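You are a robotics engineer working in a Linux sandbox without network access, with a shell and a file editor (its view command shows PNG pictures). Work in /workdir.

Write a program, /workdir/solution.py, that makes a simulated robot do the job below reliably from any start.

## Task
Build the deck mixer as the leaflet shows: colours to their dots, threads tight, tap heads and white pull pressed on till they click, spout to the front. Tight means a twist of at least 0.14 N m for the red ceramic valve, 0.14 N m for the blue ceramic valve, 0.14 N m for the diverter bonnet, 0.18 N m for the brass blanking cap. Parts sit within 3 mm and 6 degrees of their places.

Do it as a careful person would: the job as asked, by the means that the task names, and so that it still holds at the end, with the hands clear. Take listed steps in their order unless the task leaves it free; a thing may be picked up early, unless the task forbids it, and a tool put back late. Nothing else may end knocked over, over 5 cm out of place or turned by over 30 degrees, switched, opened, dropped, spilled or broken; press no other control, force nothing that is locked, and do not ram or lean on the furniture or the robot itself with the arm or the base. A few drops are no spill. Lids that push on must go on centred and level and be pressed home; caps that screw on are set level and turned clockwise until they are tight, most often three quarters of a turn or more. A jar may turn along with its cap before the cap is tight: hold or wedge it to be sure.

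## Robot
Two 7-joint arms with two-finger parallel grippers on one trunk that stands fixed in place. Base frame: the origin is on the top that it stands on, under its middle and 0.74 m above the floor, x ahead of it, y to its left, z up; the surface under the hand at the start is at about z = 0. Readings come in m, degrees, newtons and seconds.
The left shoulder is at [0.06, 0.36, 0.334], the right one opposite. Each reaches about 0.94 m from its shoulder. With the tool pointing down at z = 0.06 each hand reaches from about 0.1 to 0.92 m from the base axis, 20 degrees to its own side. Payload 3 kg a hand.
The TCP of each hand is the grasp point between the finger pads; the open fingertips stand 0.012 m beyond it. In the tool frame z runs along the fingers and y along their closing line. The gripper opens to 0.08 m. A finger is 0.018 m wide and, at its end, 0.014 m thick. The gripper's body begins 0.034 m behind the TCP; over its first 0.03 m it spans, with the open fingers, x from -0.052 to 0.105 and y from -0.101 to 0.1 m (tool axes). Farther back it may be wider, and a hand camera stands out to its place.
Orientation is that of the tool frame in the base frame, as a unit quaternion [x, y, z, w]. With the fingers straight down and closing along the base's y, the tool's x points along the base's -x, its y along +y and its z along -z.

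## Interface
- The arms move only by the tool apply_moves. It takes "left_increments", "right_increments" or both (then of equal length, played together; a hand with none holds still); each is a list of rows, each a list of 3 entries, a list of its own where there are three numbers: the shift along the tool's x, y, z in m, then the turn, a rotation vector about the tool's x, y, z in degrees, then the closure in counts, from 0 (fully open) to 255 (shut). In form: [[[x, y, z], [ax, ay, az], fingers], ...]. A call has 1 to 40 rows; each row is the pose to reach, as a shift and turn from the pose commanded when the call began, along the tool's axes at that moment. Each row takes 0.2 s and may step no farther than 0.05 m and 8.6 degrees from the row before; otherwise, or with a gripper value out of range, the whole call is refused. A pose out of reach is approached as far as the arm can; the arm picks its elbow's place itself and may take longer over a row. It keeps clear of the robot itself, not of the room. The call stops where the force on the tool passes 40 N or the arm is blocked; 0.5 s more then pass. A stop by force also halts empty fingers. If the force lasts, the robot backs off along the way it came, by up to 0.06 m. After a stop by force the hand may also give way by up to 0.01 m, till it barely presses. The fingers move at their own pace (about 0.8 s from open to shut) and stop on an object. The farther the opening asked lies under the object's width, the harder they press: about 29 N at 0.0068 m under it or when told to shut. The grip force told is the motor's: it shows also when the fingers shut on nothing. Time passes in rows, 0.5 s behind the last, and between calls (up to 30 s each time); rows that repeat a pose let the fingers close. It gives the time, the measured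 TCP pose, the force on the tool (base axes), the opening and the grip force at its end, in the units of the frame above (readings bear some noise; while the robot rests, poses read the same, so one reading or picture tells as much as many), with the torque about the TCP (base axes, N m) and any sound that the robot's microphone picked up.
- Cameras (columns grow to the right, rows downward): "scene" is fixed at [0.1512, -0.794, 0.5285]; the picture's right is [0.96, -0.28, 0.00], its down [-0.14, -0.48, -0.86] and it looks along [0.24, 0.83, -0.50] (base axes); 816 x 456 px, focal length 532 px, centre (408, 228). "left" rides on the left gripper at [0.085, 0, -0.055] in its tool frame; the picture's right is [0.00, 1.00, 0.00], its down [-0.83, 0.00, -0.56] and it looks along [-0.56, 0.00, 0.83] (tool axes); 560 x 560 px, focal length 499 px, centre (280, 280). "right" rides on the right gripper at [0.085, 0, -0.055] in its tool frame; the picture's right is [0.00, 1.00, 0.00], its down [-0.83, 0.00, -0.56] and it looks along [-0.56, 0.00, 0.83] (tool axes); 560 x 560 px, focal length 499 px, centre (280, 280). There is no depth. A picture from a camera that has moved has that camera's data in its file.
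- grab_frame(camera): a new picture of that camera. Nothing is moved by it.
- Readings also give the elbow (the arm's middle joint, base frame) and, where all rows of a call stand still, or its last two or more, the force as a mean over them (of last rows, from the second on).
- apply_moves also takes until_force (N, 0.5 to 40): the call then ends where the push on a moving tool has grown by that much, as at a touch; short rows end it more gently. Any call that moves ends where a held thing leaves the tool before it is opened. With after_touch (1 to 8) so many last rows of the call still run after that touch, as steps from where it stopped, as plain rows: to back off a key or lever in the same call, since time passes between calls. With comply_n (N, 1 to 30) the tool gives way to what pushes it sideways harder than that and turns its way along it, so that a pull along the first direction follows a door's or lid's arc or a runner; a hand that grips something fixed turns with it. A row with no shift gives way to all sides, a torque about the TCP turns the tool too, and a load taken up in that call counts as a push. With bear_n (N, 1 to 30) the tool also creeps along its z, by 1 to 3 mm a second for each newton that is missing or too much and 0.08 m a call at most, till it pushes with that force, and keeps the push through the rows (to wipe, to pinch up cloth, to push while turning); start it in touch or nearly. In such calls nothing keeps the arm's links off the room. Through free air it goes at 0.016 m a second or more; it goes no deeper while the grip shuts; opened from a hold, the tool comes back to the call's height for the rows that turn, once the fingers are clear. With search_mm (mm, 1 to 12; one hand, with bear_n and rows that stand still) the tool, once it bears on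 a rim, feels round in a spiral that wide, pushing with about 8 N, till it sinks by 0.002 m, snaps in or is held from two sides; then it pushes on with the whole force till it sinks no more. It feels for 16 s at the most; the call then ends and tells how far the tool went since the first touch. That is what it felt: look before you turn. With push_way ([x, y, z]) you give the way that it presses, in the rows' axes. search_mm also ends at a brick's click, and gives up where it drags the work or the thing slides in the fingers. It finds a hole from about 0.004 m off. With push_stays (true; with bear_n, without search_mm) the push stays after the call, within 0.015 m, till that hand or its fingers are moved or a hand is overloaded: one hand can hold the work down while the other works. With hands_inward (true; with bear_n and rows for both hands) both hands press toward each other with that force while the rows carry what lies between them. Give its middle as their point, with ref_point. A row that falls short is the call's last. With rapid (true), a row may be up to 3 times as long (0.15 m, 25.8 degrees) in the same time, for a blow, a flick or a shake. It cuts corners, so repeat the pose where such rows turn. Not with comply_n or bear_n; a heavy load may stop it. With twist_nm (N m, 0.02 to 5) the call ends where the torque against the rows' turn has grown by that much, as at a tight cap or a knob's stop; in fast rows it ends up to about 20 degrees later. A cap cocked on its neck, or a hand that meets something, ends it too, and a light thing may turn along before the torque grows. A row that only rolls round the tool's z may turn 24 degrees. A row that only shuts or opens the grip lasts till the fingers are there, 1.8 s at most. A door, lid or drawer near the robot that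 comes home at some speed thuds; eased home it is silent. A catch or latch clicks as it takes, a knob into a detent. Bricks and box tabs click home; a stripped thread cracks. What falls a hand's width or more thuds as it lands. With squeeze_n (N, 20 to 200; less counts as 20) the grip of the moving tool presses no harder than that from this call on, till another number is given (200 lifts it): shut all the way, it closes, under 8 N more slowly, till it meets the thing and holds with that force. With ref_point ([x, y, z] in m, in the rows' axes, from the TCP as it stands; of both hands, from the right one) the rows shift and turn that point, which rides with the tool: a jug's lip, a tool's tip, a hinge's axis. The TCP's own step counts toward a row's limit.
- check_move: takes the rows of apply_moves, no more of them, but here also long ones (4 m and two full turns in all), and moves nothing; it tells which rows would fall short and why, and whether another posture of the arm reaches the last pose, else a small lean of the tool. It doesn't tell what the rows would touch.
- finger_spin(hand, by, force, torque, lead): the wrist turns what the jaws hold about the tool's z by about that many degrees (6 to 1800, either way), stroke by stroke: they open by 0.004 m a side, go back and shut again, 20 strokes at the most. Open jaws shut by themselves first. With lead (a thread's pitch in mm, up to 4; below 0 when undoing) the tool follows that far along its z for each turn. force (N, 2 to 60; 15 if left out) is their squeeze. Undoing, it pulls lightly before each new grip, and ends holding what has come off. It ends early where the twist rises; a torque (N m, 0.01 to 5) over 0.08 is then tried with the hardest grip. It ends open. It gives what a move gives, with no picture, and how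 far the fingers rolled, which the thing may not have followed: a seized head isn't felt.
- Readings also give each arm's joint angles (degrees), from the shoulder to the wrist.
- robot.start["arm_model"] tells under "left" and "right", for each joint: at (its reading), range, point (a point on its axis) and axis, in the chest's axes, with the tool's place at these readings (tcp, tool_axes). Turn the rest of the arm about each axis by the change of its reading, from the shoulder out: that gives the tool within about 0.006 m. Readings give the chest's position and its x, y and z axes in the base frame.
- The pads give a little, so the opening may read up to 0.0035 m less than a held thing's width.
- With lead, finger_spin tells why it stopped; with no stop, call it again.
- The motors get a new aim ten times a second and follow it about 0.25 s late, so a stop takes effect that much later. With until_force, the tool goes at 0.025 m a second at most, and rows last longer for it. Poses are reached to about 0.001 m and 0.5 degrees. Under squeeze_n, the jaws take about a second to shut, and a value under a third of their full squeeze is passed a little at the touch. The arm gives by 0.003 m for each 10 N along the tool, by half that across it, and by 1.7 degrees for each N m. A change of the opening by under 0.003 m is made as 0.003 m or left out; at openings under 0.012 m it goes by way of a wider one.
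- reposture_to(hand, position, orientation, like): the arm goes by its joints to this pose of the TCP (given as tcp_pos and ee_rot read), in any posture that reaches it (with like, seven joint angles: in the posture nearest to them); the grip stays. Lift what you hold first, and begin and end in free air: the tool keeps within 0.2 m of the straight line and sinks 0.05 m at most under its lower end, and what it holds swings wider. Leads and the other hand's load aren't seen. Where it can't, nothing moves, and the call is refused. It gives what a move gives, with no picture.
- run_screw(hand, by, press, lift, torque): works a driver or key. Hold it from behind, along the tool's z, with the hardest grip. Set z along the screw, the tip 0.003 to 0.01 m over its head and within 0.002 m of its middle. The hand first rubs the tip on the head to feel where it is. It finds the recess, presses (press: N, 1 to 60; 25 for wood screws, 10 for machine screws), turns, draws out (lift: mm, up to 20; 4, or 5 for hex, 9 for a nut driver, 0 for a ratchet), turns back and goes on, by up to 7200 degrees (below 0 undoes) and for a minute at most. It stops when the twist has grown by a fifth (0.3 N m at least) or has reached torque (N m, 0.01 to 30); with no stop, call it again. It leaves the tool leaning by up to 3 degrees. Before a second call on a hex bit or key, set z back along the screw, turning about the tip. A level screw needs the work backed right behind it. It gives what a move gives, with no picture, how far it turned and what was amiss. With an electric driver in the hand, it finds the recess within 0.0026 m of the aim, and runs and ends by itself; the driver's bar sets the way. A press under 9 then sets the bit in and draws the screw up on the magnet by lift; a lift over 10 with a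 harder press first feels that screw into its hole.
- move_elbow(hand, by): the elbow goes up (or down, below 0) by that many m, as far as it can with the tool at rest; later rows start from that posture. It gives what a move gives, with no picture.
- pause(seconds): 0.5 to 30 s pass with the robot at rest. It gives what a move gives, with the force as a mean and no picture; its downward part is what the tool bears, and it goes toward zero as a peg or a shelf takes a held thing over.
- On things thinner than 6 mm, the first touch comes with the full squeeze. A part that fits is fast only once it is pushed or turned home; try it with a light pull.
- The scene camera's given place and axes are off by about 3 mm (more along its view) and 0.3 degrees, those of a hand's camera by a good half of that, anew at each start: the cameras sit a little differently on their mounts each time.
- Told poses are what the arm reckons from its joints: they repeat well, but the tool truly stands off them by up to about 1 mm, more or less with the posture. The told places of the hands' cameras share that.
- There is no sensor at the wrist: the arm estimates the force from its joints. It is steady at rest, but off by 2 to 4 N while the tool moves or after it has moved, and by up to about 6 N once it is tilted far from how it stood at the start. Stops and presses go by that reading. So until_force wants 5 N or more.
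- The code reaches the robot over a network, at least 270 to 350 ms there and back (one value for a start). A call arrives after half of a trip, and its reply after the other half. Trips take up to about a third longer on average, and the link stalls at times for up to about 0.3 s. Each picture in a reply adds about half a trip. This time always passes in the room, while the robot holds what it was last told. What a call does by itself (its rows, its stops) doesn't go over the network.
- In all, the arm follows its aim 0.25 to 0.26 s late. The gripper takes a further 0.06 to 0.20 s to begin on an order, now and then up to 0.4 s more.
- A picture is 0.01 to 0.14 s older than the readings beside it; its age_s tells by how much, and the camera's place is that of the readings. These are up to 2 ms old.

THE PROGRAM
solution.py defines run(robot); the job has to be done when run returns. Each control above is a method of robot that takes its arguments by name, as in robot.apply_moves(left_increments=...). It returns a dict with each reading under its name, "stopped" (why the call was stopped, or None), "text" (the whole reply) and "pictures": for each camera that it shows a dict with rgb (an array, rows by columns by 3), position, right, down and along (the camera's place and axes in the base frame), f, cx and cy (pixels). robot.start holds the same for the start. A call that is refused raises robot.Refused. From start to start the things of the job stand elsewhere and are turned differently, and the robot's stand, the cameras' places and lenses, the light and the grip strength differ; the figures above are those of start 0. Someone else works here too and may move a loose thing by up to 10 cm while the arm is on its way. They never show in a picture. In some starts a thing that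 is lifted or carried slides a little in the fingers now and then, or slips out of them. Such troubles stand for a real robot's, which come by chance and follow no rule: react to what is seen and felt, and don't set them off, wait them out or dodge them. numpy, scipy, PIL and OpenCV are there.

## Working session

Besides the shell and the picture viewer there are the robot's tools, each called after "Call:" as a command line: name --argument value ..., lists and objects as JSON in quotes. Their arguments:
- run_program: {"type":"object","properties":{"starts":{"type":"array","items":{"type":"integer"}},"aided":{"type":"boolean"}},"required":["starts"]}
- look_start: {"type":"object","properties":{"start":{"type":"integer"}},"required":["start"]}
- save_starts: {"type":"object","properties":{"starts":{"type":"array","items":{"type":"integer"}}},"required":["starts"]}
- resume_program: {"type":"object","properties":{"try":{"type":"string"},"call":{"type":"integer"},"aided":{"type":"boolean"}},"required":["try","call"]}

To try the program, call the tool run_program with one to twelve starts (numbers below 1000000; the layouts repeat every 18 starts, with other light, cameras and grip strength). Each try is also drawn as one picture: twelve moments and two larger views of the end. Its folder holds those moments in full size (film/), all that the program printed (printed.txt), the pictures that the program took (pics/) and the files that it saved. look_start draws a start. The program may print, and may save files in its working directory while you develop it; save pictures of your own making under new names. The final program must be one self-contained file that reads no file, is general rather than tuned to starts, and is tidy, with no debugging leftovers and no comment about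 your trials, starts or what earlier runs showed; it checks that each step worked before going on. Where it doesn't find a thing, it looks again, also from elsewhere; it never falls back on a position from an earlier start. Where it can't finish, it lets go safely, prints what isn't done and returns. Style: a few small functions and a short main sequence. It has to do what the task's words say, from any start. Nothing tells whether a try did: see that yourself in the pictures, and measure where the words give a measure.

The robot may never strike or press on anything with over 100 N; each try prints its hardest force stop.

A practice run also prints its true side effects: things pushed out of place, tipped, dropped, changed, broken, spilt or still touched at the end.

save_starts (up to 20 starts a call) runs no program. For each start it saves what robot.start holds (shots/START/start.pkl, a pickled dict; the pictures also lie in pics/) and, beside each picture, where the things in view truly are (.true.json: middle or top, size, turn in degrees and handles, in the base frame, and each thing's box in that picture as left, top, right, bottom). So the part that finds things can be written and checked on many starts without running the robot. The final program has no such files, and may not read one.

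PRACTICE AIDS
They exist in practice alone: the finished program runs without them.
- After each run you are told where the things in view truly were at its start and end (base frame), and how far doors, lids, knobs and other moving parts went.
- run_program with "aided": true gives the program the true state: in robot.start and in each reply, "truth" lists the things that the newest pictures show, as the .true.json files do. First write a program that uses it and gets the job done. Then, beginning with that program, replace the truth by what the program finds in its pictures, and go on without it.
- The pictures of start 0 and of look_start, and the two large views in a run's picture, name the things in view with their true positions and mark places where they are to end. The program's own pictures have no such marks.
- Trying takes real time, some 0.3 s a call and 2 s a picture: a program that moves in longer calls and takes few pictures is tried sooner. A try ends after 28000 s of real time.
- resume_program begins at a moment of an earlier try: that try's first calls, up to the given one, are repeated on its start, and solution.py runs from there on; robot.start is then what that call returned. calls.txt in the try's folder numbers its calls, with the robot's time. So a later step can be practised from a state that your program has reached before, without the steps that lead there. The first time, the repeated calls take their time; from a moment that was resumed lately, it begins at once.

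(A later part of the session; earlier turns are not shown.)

```bash
cd /workdir && cat src/g_work.py
```

```text
# ------------------------------------------------------------------ looking

VANTAGES = [(0.34, 0.0), (0.3, -0.03), (0.33, 0.03)]  # where the cameras sweep over the bench: x, and a shift in y


def look(arm):
    return View(arm.call('grab_frame', camera=arm.hand)['pictures'][arm.hand], arm)


def examine(arm, find, thorough=False):
    """What `find` makes of the hand's picture; if it finds nothing, or to be thorough, with pictures from either side."""
    p, R, views = arm.p, arm.R, [look(arm)]
    found = None if thorough else find(views)
    if found:
        return found
    for shift in (-0.05 * R[:, 1], 0.05 * R[:, 1]):
        if arm.can_shift(shift):
            arm.move(p + shift, R, speed=0.1, settle=2)
            views.append(look(arm))
            arm.move(p, R, speed=0.1, settle=2)
    return find(views)


def sweep(bench):
    """Pictures of the whole bench from above, each time from other places. They also calibrate the cameras."""
    (x, shift), views = VANTAGES[bench.sweeps % len(VANTAGES)], []
    bench.sweeps += 1
    middle = bench.mat[0][1] if bench.mat else -0.04
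    for arm, ys in zip(bench.arms, np.linspace(0.49, -0.49, 8).reshape(2, 4) + middle + shift):
        poses = [(np.array([x, y, 0.42]) - tool(0, pitch) @ CAMERA_PLACE, tool(0, pitch))
                 for pitch, way in ((-22, 1), (-50, -1)) for y in ys[::way]]
        if not any(arm.go(posture) for _, posture in arm.postures(poses[::-1])[:2]):
            raise Trouble('no clear way to look at the bench')
        arm.set_opening(0.08)
        arm.stay(3)
        for pose in poses:
            arm.move(*pose, settle=2)
            views.append(look(arm))
        arm.camera_shift = arm.camera_shift + np.median([camera_error(view) for view in views[-len(poses):]], 0)
        arm.mat_tone = mat_tone(views[-len(poses):])
    return views


def survey(bench):
    """Finds the mat, the body, the leaflet and the parts that are still to be fitted; looks again if any is missing."""
    wanted = [step.kind for step in STEPS[len(bench.fitted):]]
    for _ in range(2):
        views = sweep(bench)
        bench.mat = find_mat(views)
        bench.body = find_body(views, bench)
        bench.leaflet = find_leaflet(views, bench)
        bench.loose = find_parts(views, bench, wanted)
        bench.holder = next((part.foot for part in bench.loose if part.kind is SPOUT and not part.lies), bench.holder)
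        bench.update()
        if len(bench.loose) == len(wanted):
            break


def check_grip(arm, *or_else):
    """Makes sure that the fingers still hold their part, as thought or else in one of these ways, and notes how."""
    held = arm.held if arm.held.kind is SPOUT else in_fingers(look(arm), [arm.held, *or_else])  # its foot is out of sight
    if not held or arm.opening < 0.003:
        raise Trouble(f'the {arm.held.kind.name} is not in the fingers as it should be')
    arm.held = held


def check_body(arm, others=(), thorough=False):
    if not examine(arm, lambda views: relocate_body(views, arm.bench, others), thorough):
        raise Trouble('the mixer body is not where it was')


# ------------------------------------------------------------------ handling parts

SQUEEZE = 30
SHY = 0.005  # planned poses stop this far over a surface; the rest of the way is felt


def reach(bench, options, taking=None):
    """Brings an arm to the hover pose of the best option that it truly reaches, and returns that option; or None."""
    options = list(options)
    for _ in range(5):
        bench.update(without=taking)
        plan = cheapest(bench, options)
        bench.update()
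        if plan is None:
            break
        option, arm = plan.option, plan.option.arm
        if arm.go(plan.posture) and arm.reaches(plan.way + [(option.p, option.R)]):
            if not arm.held:
                arm.set_opening(option.opening)
            arm.move(*plan.way[-1], speed=0.1, settle=3)
            arm.way_out = plan.way[::-1]
            return option
        arm.failures.append((option.p, option.R))


def must(option, what):
    if option is None:
        raise Trouble(f'no arm has a clear way to {what}')
    return option


def close_in(arm, p, R, back=HOVER, leeway=0.003):
    """Goes from the hover pose along the fingers to this pose, slowly at the end."""
    arm.way_out[0] = (p - R[:, 2] * back, R)
    arm.move(p - R[:, 2] * 0.034, R, speed=0.06)
    if not arm.move(p - R[:, 2] * 0.004, R, speed=0.025, until_force=10):
        arm.move(p, R, speed=0.008, settle=1, until_force=10)
    if np.linalg.norm(arm.p - p) > leeway:
        arm.failures.append((p, R))
        raise Trouble('the fingers do not get to their place')


def back_off(arm):
    arm.move(*arm.way_out[0], speed=0.08, settle=2)


def let_go(arm, slack=0.008):
    arm.held = None
    arm.set_opening(arm.opening + slack)
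    arm.stay(3)


def squared(held):
    """The part as the flat pads leave it: centred between them, and along them or across them."""
    axis = unit(held.axis * ([0, 1, 0] if abs(held.axis[1]) > 0.7 else [1, 0, 1]))
    return held.aligned(axis, held.middle * [1, abs(held.middle[1]) > 0.03, 1])  # only a spout's arch is held off its middle


def take(bench, part, costs):
    """Picks a loose part up and returns the arm; or None, if a close look shows that it needs another grasp."""
    kind = part.kind
    option = must(reach(bench, grasp_options(bench, part, costs), part)
                  or reach(bench, grasp_options(bench, part, costs, fine=True), part), 'the ' + kind.name)
    arm, tricky = option.arm, part.tilt > 1 or angle(option.R[:, 2], -UP) > 15
    seen = examine(arm, lambda views: seen_closely(views, bench, part), tricky)
    if not seen:
        raise Trouble(f'the {kind.name} is not where it was')
    bench.loose[bench.loose.index(part)] = seen
    pointer = 0 if kind is SPOUT else 2
    spin = turn(UP, (heading(seen.axes[:, pointer]) - heading(part.axes[:, pointer])) * (part.lies or kind is SPOUT))
    p, R = seen.middle + spin @ (option.p - part.middle), spin @ option.R
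    p[2] += max(0, 0.0015 - headroom(bench, p, R, option.opening)[0])
    bench.update(without=seen)
    gap = hand_clearance(p, R, hand_boxes(option.opening), near(bench, p))[0]
    if np.linalg.norm(p - option.p) > 0.012 or angle(seen.axis, part.axis) > 15 or gap < 0.001:
        return None
    if not arm.reaches([(p - R[:, 2] * option.back, R), (p, R)]):
        arm.failures.append((p, R))
        return None
    close_in(arm, p, R, option.back)
    arm.shut(SQUEEZE)
    as_met = seen.seen_from(arm.p, arm.R)
    arm.held = squared(as_met)
    bench.loose.remove(seen)
    back_off(arm)
    check_grip(arm, as_met)
    return arm


def free_spots(bench):
    """Flat places on the bench, far from other things and handy for both arms; the best come first."""
    spots = lattice(np.arange(0.2, 0.5, 0.015), np.arange(-0.36, 0.361, 0.015), [0.0])
    room = np.minimum(cKDTree(bench.points[:, :2]).query(spots[:, :2])[0], np.abs(bench.mat_depth(spots)) + 0.02)
    spots[:, 2] = bench.ground(spots)
    chosen = []
    for i in np.argsort(0.05 * np.linalg.norm(spots - [0.36, 0, 0], axis=1) - np.minimum(room, 0.075)):
        if room[i] > 0.038 and all(np.linalg.norm(spots[i] - other) > 0.06 for other in chosen):
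            chosen.append(spots[i])
    return chosen[:10]


def next_grasp_cost(bench, part, costs):
    """What it would cost to take the part so that it is a step nearer to being fitted."""
    plan = cheapest(bench, grasp_options(bench, part, costs, limit=REGRASP * (1 + part.lies)))
    return plan.cost if plan else 4 * REGRASP


def at_rest(bench, part, level):
    """The part as it comes to rest, lying or standing, when it is let go just over the ground."""
    part = part.aligned(unit(part.axis * [1, 1, 0]) if level else UP, part.middle)
    part.foot[2] += bench.ground(part.middle) - part.points[:, 2].min()
    return part


def resting_options(arm, costs, level, leeway):
    """Poses that set the held part down on a free spot, about upright or level, where it can well be taken anew."""
    bench, held, opening, ahead = arm.bench, arm.held, arm.opening + 0.012, {}
    tilts = {pitch: abs(held.carried_by(0, tool(0, pitch)).tilt - 90 * level) for pitch in range(-60, 46, 3)}
    for spot in free_spots(bench):
        for yaw, pitch in lattice(range(-180, 180, 30), [pitch for pitch, tilt in tilts.items() if tilt < leeway]):
            R = tool(yaw, pitch)
            part = held.carried_by(0, R)
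            p = spot - (part.points.mean(0) if level else part.foot) * [1, 1, 0] - UP * part.points[:, 2].min()
            fall = max(0, *([0.001, 0.004] - headroom(bench, p, R, opening)))  # where the hand gets to the ground first
            if fall < (0.008 if level else 0.002):
                key = (*spot, yaw * level)
                if key not in ahead:
                    ahead[key] = next_grasp_cost(bench, at_rest(bench, held.carried_by(p, R), level), costs)
                yield Option(8 * tilts[pitch] + 20 * fall / MM + ahead[key], arm, p + UP * (SHY + fall), R, opening, HOVER, arm.load)


def put_down(arm, costs):
    """Sets the held part down where it can be taken anew: upright if the hand can lean that far."""
    bench = arm.bench
    bench.update()
    options = (reach(bench, resting_options(arm, costs, *way)) for way in ((False, 20), (True, 25), (True, 90)))
    option = must(next(filter(None, options), None), 'a free spot')
    arm.move(option.p + UP * 0.008, option.R, speed=0.05)
    arm.move(option.p - UP * 0.008, option.R, speed=0.008, until_force=6)
    part = arm.held.carried_by(arm.p, arm.R)
    bench.loose.append(at_rest(bench, part, part.lies))
    let_go(arm, 0.012)
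    back_off(arm)


# ------------------------------------------------------------------ fitting parts

def fitting_options(arm, held, foot):
    """Poses that hold the part upright with its foot at this place."""
    upright, yaws = swing(held.axis, -UP), range(-180, 180, 15)
    if held.kind is SPOUT and not held.lies:
        yaws = [heading(arm.bench.body[1][:, 0]) - heading(tool(0) @ upright @ held.axes[:, 0])]
    for yaw in yaws:
        R = tool(yaw) @ upright
        yield Option(abs(yaw) / 10, arm, foot - R @ held.foot + UP * SHY, R, held.kind.width + 0.008)


def release_point(bench, step, held):
    """Where the held part's foot is let go: on its rest, or as near to that as the fingers can follow."""
    return bench.on_body(step.site, max(step.rest, step.rim + 2 + (FINGERTIP - held.foot[2]) / MM))


def site_options(arm, step):
    """Poses at the step's site, as if the arm brought the part there."""
    held = Part(step.kind, UP * step.kind.grip, tool(180 * (step.kind is SPOUT)))
    return list(fitting_options(arm, held, release_point(arm.bench, step, held)))


def fitting_costs(bench, step):
    """What it would cost each arm to fit the step's part; at REGRASP it had better leave that to the other arm."""
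    plans = [cheapest(bench, site_options(arm, step)) for arm in bench.arms]
    costs = [plan.cost if plan else 1000 for plan in plans]
    return {arm: min(REGRASP, 1 + 2.5 * (cost - min(costs))) for arm, cost in zip(bench.arms, costs)}


def fetch(bench, step):
    """Has an arm hold the step's part ready to be fitted; it is put down and taken anew as often as that needs."""
    bench.update()
    costs = fitting_costs(bench, step)
    for _ in range(7):
        parts = [part for part in bench.loose if part.kind is step.kind]
        if not parts:
            raise Trouble(f'no {step.kind.name} is to be seen')
        arm = take(bench, min(parts, key=lambda part: np.linalg.norm(part.foot - bench.on_body(step.site))), costs)
        if arm:
            askew = angle(arm.held.axis, -UP)
            if askew < 78 if step.kind is SPOUT else askew < 6 and costs[arm] < REGRASP:
                return arm
            put_down(arm, costs)
    raise Trouble(f'the {step.kind.name} cannot be got upright into the fingers')


def insert(arm, step):
    """Lowers the held part into its place; where it catches on an edge, the hand feels for the way in or aims anew."""
    bench = arm.bench
    options = fitting_options(arm, arm.held, release_point(bench, step, arm.held))
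    if arm.held.lies:  # a leaning hand has to come in higher, to carry its part over the others
        option = must(cheapest(bench, options), 'the mixer body').option
        options = [option._replace(p=option.p + UP * HOVER)]
    option = must(reach(bench, options), 'the mixer body')
    for _ in range(3):
        check_grip(arm)
        check_body(arm, thorough=step.kind is SPOUT)
        foot = release_point(bench, step, arm.held)
        option = max(fitting_options(arm, arm.held, foot), key=lambda o: np.trace(o.R.T @ option.R))
        p, R, travel = option.p - UP * SHY, option.R, bench.on_body(step.site, step.top)[2] - foot[2]
        arm.way_out[0] = (option.p + UP * HOVER, R)
        arm.move(*arm.way_out[0])
        arm.move(p + UP * (travel + 0.005), R, speed=0.04, settle=2, until_force=12)
        arm.move(p - UP * 0.001, R, speed=0.008, until_force=8)
        highest = p[2] + (play(step) - 0.5) * MM
        if arm.p[2] > highest:
            arm.stay(5, bear_n=8, search_mm=3 + 3 * arm.held.lies, push_way=(-UP @ R).tolist())
        if arm.p[2] < highest:
            arm.way_out[0] = (p - R[:, 2] * (HOVER + SHY), R)
            return
        back_off(arm)
    raise Trouble(f'the {step.kind.name} does not go in')


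def play(step):
    """How many mm too high the step's part may seem to be; more for those that cannot catch just over their seats."""
    return 7 if step.kind in (SPOUT, SHROUD) else 3


def inspect(arm, step):
    """Books the step's part as the hovering hand sees it: fitted, if it has come to rest in its place, or else loose again."""
    bench = arm.bench
    part = examine(arm, lambda views: on_site(views, bench, step), step.kind is SPOUT)
    if part:
        square = part.tilt < 8 and (step.kind is not SPOUT or abs(heading(part.axes[:, 0])) < 5)
        if square and part.foot[2] < (step.rest + play(step)) * MM or step.kind is SEAL:
            bench.fitted.append(Part(step.kind, np.r_[np.array(step.site) * MM, part.foot[2]], np.eye(3)))
        else:
            bench.loose.append(part.carried_by(*bench.body))
    return part


def place(bench, step):
    """Puts the step's part in its place, and sees that it sits there."""
    count = len(bench.fitted)
    for _ in range(4):
        arm = fetch(bench, step)
        insert(arm, step)
        sideways, part = arm.held.lies, arm.held.carried_by(arm.p, arm.R)
        let_go(arm)
        back_off(arm)
        if sideways:  # a fallen spout is first stood in its boss, and then taken from above
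            bench.loose.append(part)
        elif not inspect(arm, step):
            raise Trouble(f'the {step.kind.name} is not to be seen in its place')
        if len(bench.fitted) > count:
            return
    raise Trouble(f'the {step.kind.name} does not settle in its place')


def rolled_from(start, now):
    """By how many degrees a tool that points down has turned clockwise."""
    return (heading(start[:, 0]) - heading(now[:, 0]) + 90) % 360 - 90


def twist_borne(arm, opening):
    """Leans on the thread by a few degrees and lets go. Returns the twist that it bore."""
    def twists(degrees):
        for _ in range(5):
            arm.roll(degrees, 1)
            yield arm.read('ft_torque')[2]

    loaded = np.mean(list(twists(1.5)))
    arm.set_opening(opening)
    arm.stay(3)
    return loaded - np.mean(list(twists(0)))


def screw(bench, step):
    """Turns the part clockwise, stroke by stroke, till it has repeatedly borne well over the twist that makes it tight."""
    opening, height = 2 * step.kind.radius + 0.008, step.seat + min(step.kind.grip / MM, 20)  # a valve by its hexagon
    option = must(reach(bench, [
        Option(abs(yaw - stroke / 2) / 10 + 120 - stroke, arm, bench.on_body(step.site, height + 3), tool(yaw), opening,
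               sweep=stroke + 8) for stroke in (120, 60) for yaw in range(-180, 180, 6) for arm in bench.arms]), 'the thread')
    arm, R, stroke, rolled, spares = option.arm, option.R, option.sweep - 8, 0, []
    check_body(arm)
    p = bench.on_body(step.site, height)
    close_in(arm, p, R, leeway=0.004)
    for _ in range(45):
        arm.shut(170 * step.twist + 6 * (len(spares) > 1))  # a grip that slips before the thread is overstrained
        idle = arm.read('ft_torque')[2]
        stiff = arm.roll(stroke - rolled, 8, twist_nm=0.3) or arm.read('ft_torque')[2] - idle > 0.16
        rolled = (rolled_from(R, arm.R) + 4) % 60 - 4  # going back by sixths keeps the jaws on flats
        spare = twist_borne(arm, opening) - step.twist if stiff else 0
        if spare > 0.04:
            spares.append(spare)
        arm.set_opening(opening)
        arm.stay(2)
        arm.roll(rolled - rolled_from(R, arm.R), 16)
        if np.linalg.norm(arm.p - p) > 0.0012 or angle(arm.R[:, 2], -UP) > 0.8:
            arm.move(p, R @ turn(UP, rolled), settle=1)
        if len(spares) > 1 and sum(spares) > 0.22:
            return arm
    raise Trouble(f'the {step.kind.name} does not get tight')


def clicked(bench):
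    return any('snap' in arm.heard for arm in bench.arms)


def press(bench, step):
    """Presses the part home with the fingertips, harder and harder till it clicks; a seal lightly, with one finger."""
    opening, aside, forces = (0.04, 0.026, [8]) if step.kind is SEAL else (0, 0, [12, 18, 24, 30])
    top = max(step.rim, step.rest + step.kind.height / MM) + FINGERTIP / MM
    option = must(reach(bench, [
        Option(abs(yaw) / 10, arm, bench.on_body(step.site, top + 6) - tool(yaw)[:, 1] * aside, tool(yaw), opening)
        for yaw in range(-180, 180, 15) for arm in bench.arms]), 'the ' + step.kind.name)
    arm, R = option.arm, option.R
    check_body(arm)
    p = bench.on_body(step.site, top) - R[:, 1] * aside
    close_in(arm, p + UP * 0.004, R, leeway=0.006)
    arm.move(p - UP * 0.005, R, speed=0.008, until_force=7)
    for force in forces:
        if not clicked(bench):
            arm.stay(8, bear_n=force)
    if step.kind is not SEAL and not clicked(bench):
        raise Trouble(f'the {step.kind.name} does not click')
    return arm


def drive_home(bench, step):
    """Screws or presses the part down onto its seat where it needs that, and sees that it got there."""
    if step.rest == step.seat and bench.fitted[-1].foot[2] < (step.seat + play(step)) * MM:
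        return
    arm = screw(bench, step) if step.twist else press(bench, step)
    back_off(arm)
    bench.fitted.pop()
    part = inspect(arm, step)
    if not part or part.foot[2] > (step.seat + play(step)) * MM or part.tilt > 8:
        raise Trouble(f'the {step.kind.name} is not down on its seat')


# ------------------------------------------------------------------ the job

# Heights in mm: `top` is where the part's foot may first meet something, `rim` what stops the fingers,
# `rest` where the part comes to rest when let go, and `seat` where it has to end. `twist` makes a thread tight.
Step = namedtuple('Step', 'kind site top rim rest seat twist', defaults=(0,))
STEPS = [Step(SEAL, HOT, 52, 52, 36, 36), Step(SEAL, COLD, 52, 52, 36, 36),
         Step(RED_VALVE, HOT, 52, 52, 51, 46, 0.14), Step(BLUE_VALVE, COLD, 52, 52, 51, 46, 0.14),
         Step(PISTON, DIVERTER, 54, 54, 36, 36), Step(CHECK, OUTLET, 53, 53, 36, 36),
         Step(BONNET, DIVERTER, 79, 0, 48, 44, 0.14), Step(CAP, OUTLET, 60, 0, 47.5, 43, 0.18),
         Step(SHROUD, HOT, 91, 0, 36, 36), Step(SHROUD, COLD, 91, 0, 36, 36),
         Step(RED_HEAD, HOT, 91, 0, 83, 78), Step(BLUE_HEAD, COLD, 91, 0, 83, 78), Step(PULL, DIVERTER, 79, 0, 72, 71),
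         Step(SPOUT, MIDDLE, 61, 0, 36, 36)]


def free_hands(bench):
    """Backs the hands out of what they were at, and puts down whatever they still hold."""
    for arm in bench.arms:
        if not arm.held or arm.opening < 0.003:
            let_go(arm)
        if arm.way_out:
            back_off(arm)
        if arm.held:
            put_down(arm, dict.fromkeys(bench.arms, 1))


def take_stock(bench, step):
    """After a mishap: sees whether the step's part is on its site, and if not, surveys the bench anew."""
    option = bench.leaflet and reach(bench, [option for arm in bench.arms for option in site_options(arm, step)])
    if not (option and inspect(option.arm, step)):
        survey(bench)


def carry_out(bench, number, step):
    """Does one step of the leaflet, with fresh tries after mishaps. Tells whether it is done."""
    for arm in bench.arms:
        arm.heard = ''
    for attempt in range(9):
        try:
            if attempt:
                free_hands(bench)
                del bench.fitted[number:]
            if attempt or not number:
                take_stock(bench, step)
            if len(bench.fitted) == number:
                place(bench, step)
            drive_home(bench, step)
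            return True
        except (Trouble, ValueError, cv2.error) as trouble:  # the last two come of pictures that make no sense
            print(f'{step.kind.name}: {trouble}')
    return False


def stand_back(bench):
    """Frees the hands and parks the arms, as far as that can be done safely."""
    for action in [lambda: free_hands(bench)] + [lambda arm=arm: arm.travel(PARKED) for arm in bench.arms]:
        try:
            action()
        except Trouble as trouble:
            print(f'standing back: {trouble}')


def run(robot):
    bench, readings = Bench(), dict(robot.start)
    bench.arms = [Arm(robot, hand, readings, bench) for hand in ('left', 'right')]
    for arm in bench.arms:  # up over the leaflet, and back from it
        high = arm.p * [1, 1, 0] + UP * 0.36
        arm.way_out = [(high, arm.R), (np.minimum(high, [0.46, 1, 1]), arm.R)]
    for number, step in enumerate(STEPS):
        if not carry_out(bench, number, step):
            print('Not done:', ', '.join(step.kind.name for step in STEPS[number:]))
            break
    else:
        print('The mixer is built.')
    stand_back(bench)
```

```bash
cd /workdir && cat src/a_geom.py src/b_parts.py
```

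```text
from collections import namedtuple
from functools import cached_property
from operator import itemgetter

import cv2
import numpy as np
from scipy.sparse.csgraph import dijkstra
from scipy.spatial import cKDTree
from scipy.spatial.transform import Rotation

MM = 0.001
UP = np.array([0.0, 0.0, 1.0])
first = itemgetter(0)


class Trouble(Exception):
    """A step did not work out; the caller may look again and retry."""


class Refusal(Trouble):
    """The robot would not make a move."""


# ------------------------------------------------------------------ geometry

def unit(v):
    return v / (np.linalg.norm(v, axis=-1, keepdims=True) + 1e-12)


def turn(axis, degrees):
    return Rotation.from_rotvec(unit(np.array(axis, float)) * degrees, degrees=True).as_matrix()


def swing(a, b):
    """The least rotation that takes direction a to direction b."""
    return turn(np.cross(a, b), angle(a, b))


def angle(a, b):
    return np.degrees(np.arccos(np.clip(unit(a) @ unit(b), -1, 1)))


def heading(v):
    return np.degrees(np.arctan2(v[1], v[0]))


def tool(yaw, pitch=0.0):
    """Tool axes with the fingers down; the camera looks toward yaw, and pitch swings the fingers that way."""
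    return turn(UP, yaw) @ turn([0, 1, 0], -pitch) @ np.diag([-1.0, 1.0, -1.0])


def frame(axis):
    """A rotation whose z is the given axis."""
    x = unit(np.cross([0.0, 1.0, 0.0] if abs(axis[1]) < 0.9 else [1.0, 0.0, 0.0], axis))
    return np.c_[x, np.cross(axis, x), axis]


def lattice(*ranges):
    return np.stack(np.meshgrid(*ranges, indexing='ij'), -1).reshape(-1, len(ranges))


def ring(radius, height, count):
    a = np.linspace(0, 2 * np.pi, count, endpoint=False)
    return np.c_[radius * np.cos(a), radius * np.sin(a), np.full(count, height)]


# ------------------------------------------------------------------ the parts

GRAIN = 0.00015
MATERIALS = ['brass', 'chrome', 'mirror', 'red', 'blue', 'green', 'black', 'white', 'paper']


def painted(points, material, normals=UP):
    """A skin: for each point its place, the surface's normal and the number of its material."""
    return np.c_[points, normals + 0 * points, np.full(len(points), MATERIALS.index(material.strip('~')))]


def shown_as(skin, eye, up):
    """The skin's materials as seen from the eye; chrome that sends the gaze downward mirrors the ground."""
    gaze, normals, materials = skin[:, :3] - eye, skin[:, 3:6], skin[:, 6].astype(int)
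    downward = (gaze - 2 * (gaze * normals).sum(1, keepdims=True) * normals) @ up < 0
    return np.where(downward & (materials == MATERIALS.index('chrome')), MATERIALS.index('mirror'), materials)


class Kind:
    """A sort of part, round about its z. Its outline runs in mm from the foot outward, up and inward again.

    Each corner is (radius, height, the material that leads up to it). A '~' marks a face whose edges are vague.
    """

    def __init__(self, name, outline, grip=0, side_grip=0, count=1):
        self.name, self.count = name, count
        self.grip, self.side_grip = grip * MM, side_grip * MM  # TCP heights for taking it standing, and lying
        self.corners = np.array([corner[:2] for corner in outline], float) * MM
        self.faces = [(a, b, corner[2]) for a, b, corner in zip(self.corners, self.corners[1:], outline[1:])]
        self.radius, self.height = self.corners.max(0)
        self.base = self.corners[self.corners[:, 1] == 0, 0].max()
        self.width = 2 * max(a[0] for a, b, _ in self.faces if b[1] > max(a[1], min(self.grip, self.height) - 0.008))
        self.section = np.zeros((600, 200), np.uint8)  # the solid, by height and radius, in steps of GRAIN
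        cv2.fillPoly(self.section, [np.int32(np.round(self.corners / GRAIN)) + [0, 1]], 1)
        self.section = cv2.erode(self.section, np.ones((5, 5)))
        self.points = np.concatenate([ring(r, z, int(r / 0.0007) + 1) for a, b, _ in self.faces
                                      for r, z in np.linspace(a, b, int(np.linalg.norm(b - a) / 0.005) + 2)])
        self.hull = np.concatenate([ring(r, z, 20) for r, z in self.corners if r > 0])
        self.skin = self.cover()

    def cover(self, count=2500):
        """Painted points, spread evenly over the surface."""
        areas = np.array([(a[0] + b[0]) * np.linalg.norm(b - a) for a, b, _ in self.faces])
        skin = []
        for (a, b, material), n in zip(self.faces, np.int32(count * areas / areas.sum() + 0.5)):
            share, bearing = (np.arange(n)[:, None] + 0.5) / n, 2.39996 * np.arange(n)
            out, (dr, dz) = np.c_[np.cos(bearing), np.sin(bearing), 0 * bearing], b - a
            points = out * np.sqrt(a[0] ** 2 + share * (b[0] ** 2 - a[0] ** 2)) + UP * (a[1] + share * dz)
            skin.append(painted(points, material, unit(out * dz - UP * dr)))
        return np.concatenate(skin)

    def edges(self, eye):
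        """Points on the rims and on the sides' outlines as seen from the eye, and the edges' directions there."""
        points, tangents = [], []
        for (a, b, material), following in zip(self.faces, self.faces[1:] + self.faces[:1]):
            if b[0] > 0 and '~' not in material + following[2]:
                points.append(ring(*b, int(b[0] / 0.00022)))
                tangents.append(unit(np.cross(UP, points[-1])))
            if a[0] == b[0] < np.hypot(*eye[:2]) and b[1] > a[1] and '~' not in material:
                for side in (-1, 1):
                    bearing = np.arctan2(eye[1], eye[0]) + side * np.arccos(a[0] / np.hypot(*eye[:2]))
                    step = 0.0014 / max(np.sin(np.radians(angle(eye, UP))), 0.1)
                    points.append(np.array([(a[0] * np.cos(bearing), a[0] * np.sin(bearing), z)
                                            for z in np.arange(a[1] + step / 2, b[1], step)]).reshape(-1, 3))
                    tangents.append(UP + 0 * points[-1])
        return np.concatenate(points), np.concatenate(tangents)

    def hides(self, points, eye):
        """Which of the points this solid hides from the eye."""
        toward, middle = unit(eye - points), UP * self.height / 2
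        size = np.hypot(self.radius, self.height / 2)
        reach = np.maximum(((middle - points) * toward).sum(1)[:, None] + np.linspace(-size, size, 48), 0.0008)
        way = points[:, None] + reach[..., None] * toward[:, None]
        return self.section[np.clip(way[..., 2] / GRAIN + 1.5, 0, 599).astype(int),
                            np.clip(np.hypot(way[..., 0], way[..., 1]) / GRAIN + 0.5, 0, 199).astype(int)].any(1)


def valve(colour):
    return Kind(f'{colour} ceramic valve', [
        (0, 0), (10, 0, 'brass'), (11, 1, 'brass'), (11, 6, 'brass'), (14.3, 6, 'brass~'), (14.3, 20, 'brass~'),
        (9, 20, 'brass'), (9, 30.9, colour), (8, 31.9, colour), (4, 31.9, colour), (4, 44, 'brass'), (3, 45, 'brass'),
        (0, 45, 'brass')], 35, 21)


def tap_head(colour):
    return Kind(f'{colour} tap head', [
        (0, 12), (4.3, 12, 'black'), (4.3, 0, 'black'), (18, 0, 'chrome'), (20.5, 2.5, 'chrome'), (20.5, 10, 'chrome~'),
        (21.2, 10, colour), (21.2, 16.4, colour), (20.5, 16.4, colour), (20.5, 23, 'chrome~'), (18, 25.9, 'chrome'),
        (14, 25.9, 'chrome'), (14, 26.9, colour), (0, 26.9, colour)], 22, 16)


SEAL = Kind('black seat seal', [
    (5, 0), (10, 0, 'black'), (11, 0.9, 'black'), (11, 9.1, 'black'), (10, 10, 'black'), (5, 10, 'black'), (5, 0, 'black')],
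    17, 8, count=2)
RED_VALVE, BLUE_VALVE, RED_HEAD, BLUE_HEAD = valve('red'), valve('blue'), tap_head('red'), tap_head('blue')
PISTON = Kind('diverter piston', [
    (0, 0), (7.2, 0, 'brass'), (8.2, 1, 'brass'), (8.2, 4, 'brass'), (8.2, 7.5, 'black'), (8.2, 11.2, 'brass'),
    (7.3, 12, 'brass'), (4.3, 12, 'brass'), (4.3, 34, 'brass'), (3.1, 35, 'brass'), (3.1, 42.3, 'brass'), (2.4, 43, 'brass'),
    (0, 43, 'brass')], 34, 28)
CHECK = Kind('green check valve', [
    (0, 0), (6.1, 0, 'green'), (7.3, 1.2, 'green'), (7.3, 10.6, 'green'), (7.3, 13.3, 'black'), (7.3, 22.8, 'green'),
    (6.1, 24, 'green'), (0, 24, 'green')], 28, 17)
BONNET = Kind('diverter bonnet', [
    (14, 0), (16, 0, 'chrome'), (17.5, 1.4, 'chrome'), (17.5, 14.6, 'chrome'), (15.9, 16.2, 'chrome'), (5.1, 16.2, 'chrome'),
    (5.1, 12, 'chrome'), (14, 12, 'chrome'), (14, 0, 'chrome')], 17, 12)
CAP = Kind('brass blanking cap', [
    (0, 18), (13.5, 18, 'brass'), (13.5, 0, 'brass'), (16.6, 0, 'brass'), (16.6, 19.6, 'brass'), (15.3, 20.9, 'brass'),
    (0, 20.9, 'brass')], 20, 14)
SHROUD = Kind('chrome shroud', [
    (20, 0), (23, 0, 'chrome'), (23, 33.4, 'chrome'), (19.5, 37, 'chrome'), (9.8, 37, 'chrome'), (9.8, 33, 'chrome'),
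    (20, 33, 'chrome'), (20, 0, 'chrome')], 33, 22, count=2)
PULL = Kind('white diverter pull', [
    (0, 8), (3.2, 8, 'white'), (3.2, 0, 'white'), (9.5, 0, 'white'), (11, 1.5, 'white'), (11, 14, 'white'), (7, 18, 'white'),
    (0, 18, 'white')], 15.5, 12)
HOLDER = Kind('spout holder', [(12, 0), (18, 0, 'black'), (18, 24, 'black'), (12, 24, 'black'), (12, 0, 'black')])


class Spout(Kind):
    """A round foot and collar, and a tube that arches toward the spout's -x."""

    TUBE = 0.0105
    LEAN = turn([0, 1, 0], -3.3)  # at rest it leans toward its outlet

    def __init__(self):
        super().__init__('swivel spout', [(0, 0), (11, 0, 'brass'), (11, 25, 'brass'), (16, 25, 'chrome'), (16, 30, 'chrome'),
                                          (10.5, 35, 'chrome'), (10.5, 72, 'chrome~'), (0, 72, 'chrome~')], 91)
        bend = np.linspace(0, np.pi / 2, 9)
        self.arch = MM * np.array([(0, 0, 72), (0, 0, 78)] + [(30 * np.cos(a) - 30, 0, 85 + 30 * np.sin(a)) for a in bend]
                                  + [(x, 0, 115) for x in range(-36, -73, -6)]
                                  + [(-76 - 20 * np.sin(a), 0, 95 + 20 * np.cos(a)) for a in bend[::2]]
                                  + [(-96, 0, z) for z in (88, 81)])
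        hoops = [(a + k * (b - a), ring(1, 0, 24) @ frame(unit(b - a)).T)
                 for a, b in zip(self.arch, self.arch[1:]) for k in (0, 0.33, 0.67)]
        tube = np.concatenate([painted(centre + self.TUBE * out, 'chrome', out) for centre, out in hoops])
        self.points, self.hull = np.r_[self.points, tube[::5, :3]], np.r_[self.hull, tube[::7, :3]]
        self.skin = np.r_[self.skin[::2], tube]
        self.in_holder = np.r_[HOLDER.skin[::3], self.skin[self.skin[:, 2] > HOLDER.height]]

    def hides(self, points, eye):
        aside = np.cross(self.arch - points[:, None], unit(eye - points)[:, None])
        return super().hides(points, eye) | (np.linalg.norm(aside, axis=2) < self.TUBE + 0.002).any(1)


SPOUT = Spout()
KINDS = [SEAL, RED_VALVE, BLUE_VALVE, PISTON, CHECK, BONNET, CAP, SHROUD, RED_HEAD, BLUE_HEAD, PULL, SPOUT]


class Part:
    """One part, and where it is: its foot and its axes."""

    def __init__(self, kind, foot, axes):
        self.kind, self.foot, self.axes = kind, np.array(foot, float), axes

    @property
    def axis(self):
        return self.axes[:, 2]

    @property
    def tilt(self):
        return angle(self.axis, UP)

    @property
    def lies(self):
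        return 50 < self.tilt < 130

    @property
    def middle(self):
        return self.foot + self.axis * self.kind.height / 2

    @property
    def points(self):
        return self.foot + self.kind.points @ self.axes.T

    @property
    def skin(self):
        skin = self.kind.skin
        return np.c_[self.foot + skin[:, :3] @ self.axes.T, skin[:, 3:6] @ self.axes.T, skin[:, 6]]

    def edges(self, eye):
        points, tangents = self.kind.edges((eye - self.foot) @ self.axes)
        return self.foot + points @ self.axes.T, tangents @ self.axes.T

    def hides(self, points, eye):
        return self.kind.hides((points - self.foot) @ self.axes, (eye - self.foot) @ self.axes)

    def aligned(self, axis, middle):
        return Part(self.kind, middle - axis * self.kind.height / 2, swing(self.axis, axis) @ self.axes)

    def seen_from(self, p, R):
        return Part(self.kind, R.T @ (self.foot - p), R.T @ self.axes)

    def carried_by(self, p, R):
        return Part(self.kind, p + R @ self.foot, R @ self.axes)


def boss(site, bore, radius, top, material, chamfer=1.0):
    rise = top - DECK
    outline = [(radius, rise - 1.4 * chamfer), (radius - chamfer, rise), (bore + 1.1, rise), (bore, rise - 1.5), (bore, 0)]
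    return Part(Kind('boss', [(bore, 0), (radius, 0, material + '~')] + [(*corner, material) for corner in outline]),
                np.r_[site, DECK] * MM, np.eye(3))


def dot(site, colour):
    return Part(Kind('dot', [(0, 0), (7.8, 0, colour), (7.8, 0.4, colour), (0, 0.4, colour)]), np.r_[site, DECK] * MM, np.eye(3))


# The mixer body, in mm about its central boss, with x to the rear and y toward the red dot.
DECK = 36
HOT, COLD, MIDDLE, DIVERTER, OUTLET = (0, 100), (0, -100), (0, 0), (42, 36), (42, -36)
FEATURES = [boss(HOT, 12, 19, 52, 'brass'), boss(COLD, 12, 19, 52, 'brass'), boss(MIDDLE, 11.9, 17.9, 61, 'chrome', 0.1),
            boss(DIVERTER, 8.9, 14, 54, 'brass'), boss(OUTLET, 7.9, 13, 52.3, 'brass'),
            dot((-14, 60), 'red'), dot((-14, -60), 'blue')]
DECK_TOP = np.array([p for p in lattice(np.arange(-32, 68, 2), np.arange(-134, 135, 2), [DECK])
                     if p[0] < 33 or abs(p[1]) < 57]) * MM
DECK_MIDDLE = DECK_TOP.mean(0) * [1, 1, 0]
MAT_HALF, MAT_TOP = np.array([0.14, 0.35]), 0.006
TABLE = lattice(np.linspace(-0.42, 0.35, 40), np.linspace(-0.585, 0.585, 60), [0])  # about the mat's middle
SHEET = np.array([[0.134, 0, 0.265], [0, 0.21, 0]])  # the leaflet, from the middle of its lower edge: up it, and to its side
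LEAFLET = lattice(np.linspace(0, 1, 80), np.linspace(-1, 1, 120)) @ SHEET
BEYOND = lattice(np.arange(0.12, 0.4, 0.04), [-0.8, -0.75, -0.7, 0.7, 0.75, 0.8], np.arange(0.02, 0.27, 0.04))  # past the bench's ends


class Bench:
    """What is known of the things on the bench, and a cloud of points that the arms keep away from."""

    def __init__(self):
        self.loose, self.fitted = [], []  # fitted parts are kept in the body's frame
        self.body = self.mat = self.leaflet = None  # each a place and axes
        self.holder, self.arms, self.sweeps = None, [], 0
        self.update()

    def on_body(self, site, height=0.0):
        return self.body[0] + self.body[1] @ np.r_[site, height] * MM

    @property
    def assembly(self):
        """The body's features and the fitted parts, in the base frame."""
        return [part.carried_by(*self.body) for part in FEATURES + self.fitted]

    @property
    def limits(self):
        """How far ahead and to either side the arms may go; the bench ends a little behind the leaflet."""
        return np.array([self.leaflet[0][0] + 0.15 if self.leaflet else 0.68, 0.86])

    def mat_depth(self, points):
        """How far inside the mat's edge the points lie."""
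        return (MAT_HALF - np.abs((points - self.mat[0]) @ self.mat[1])[..., :2]).min(-1)

    def ground(self, points):
        return MAT_TOP * (self.mat_depth(points) > 0)

    def update(self, without=None):
        clouds = [lattice(np.arange(-0.13, 0.08, 0.02), [-0.04, 0, 0.04], np.arange(0, 0.11, 0.02))]  # the clamp
        clouds += [part.points for part in self.loose if part is not without]
        if self.leaflet:
            clouds.append(self.leaflet[0] + LEAFLET[::11] @ self.leaflet[1].T)
            clouds.append(self.mat[0] + BEYOND @ self.mat[1].T)
        else:
            clouds.append(lattice(np.arange(0.46, 0.7, 0.03), np.arange(-0.8, 0.8, 0.03), [0.1, 0.265]))
        if self.body:
            clouds.append(self.body[0] + np.r_[DECK_TOP[::5], DECK_TOP[::7] - UP * 0.016] @ self.body[1].T)
            clouds += [part.points for part in self.assembly]
        if self.holder is not None:
            clouds += [self.holder + ring(0.018, z, 24) for z in (0.01, 0.024)]
        self.points = np.concatenate(clouds)
        self.tree = cKDTree(self.points)
```

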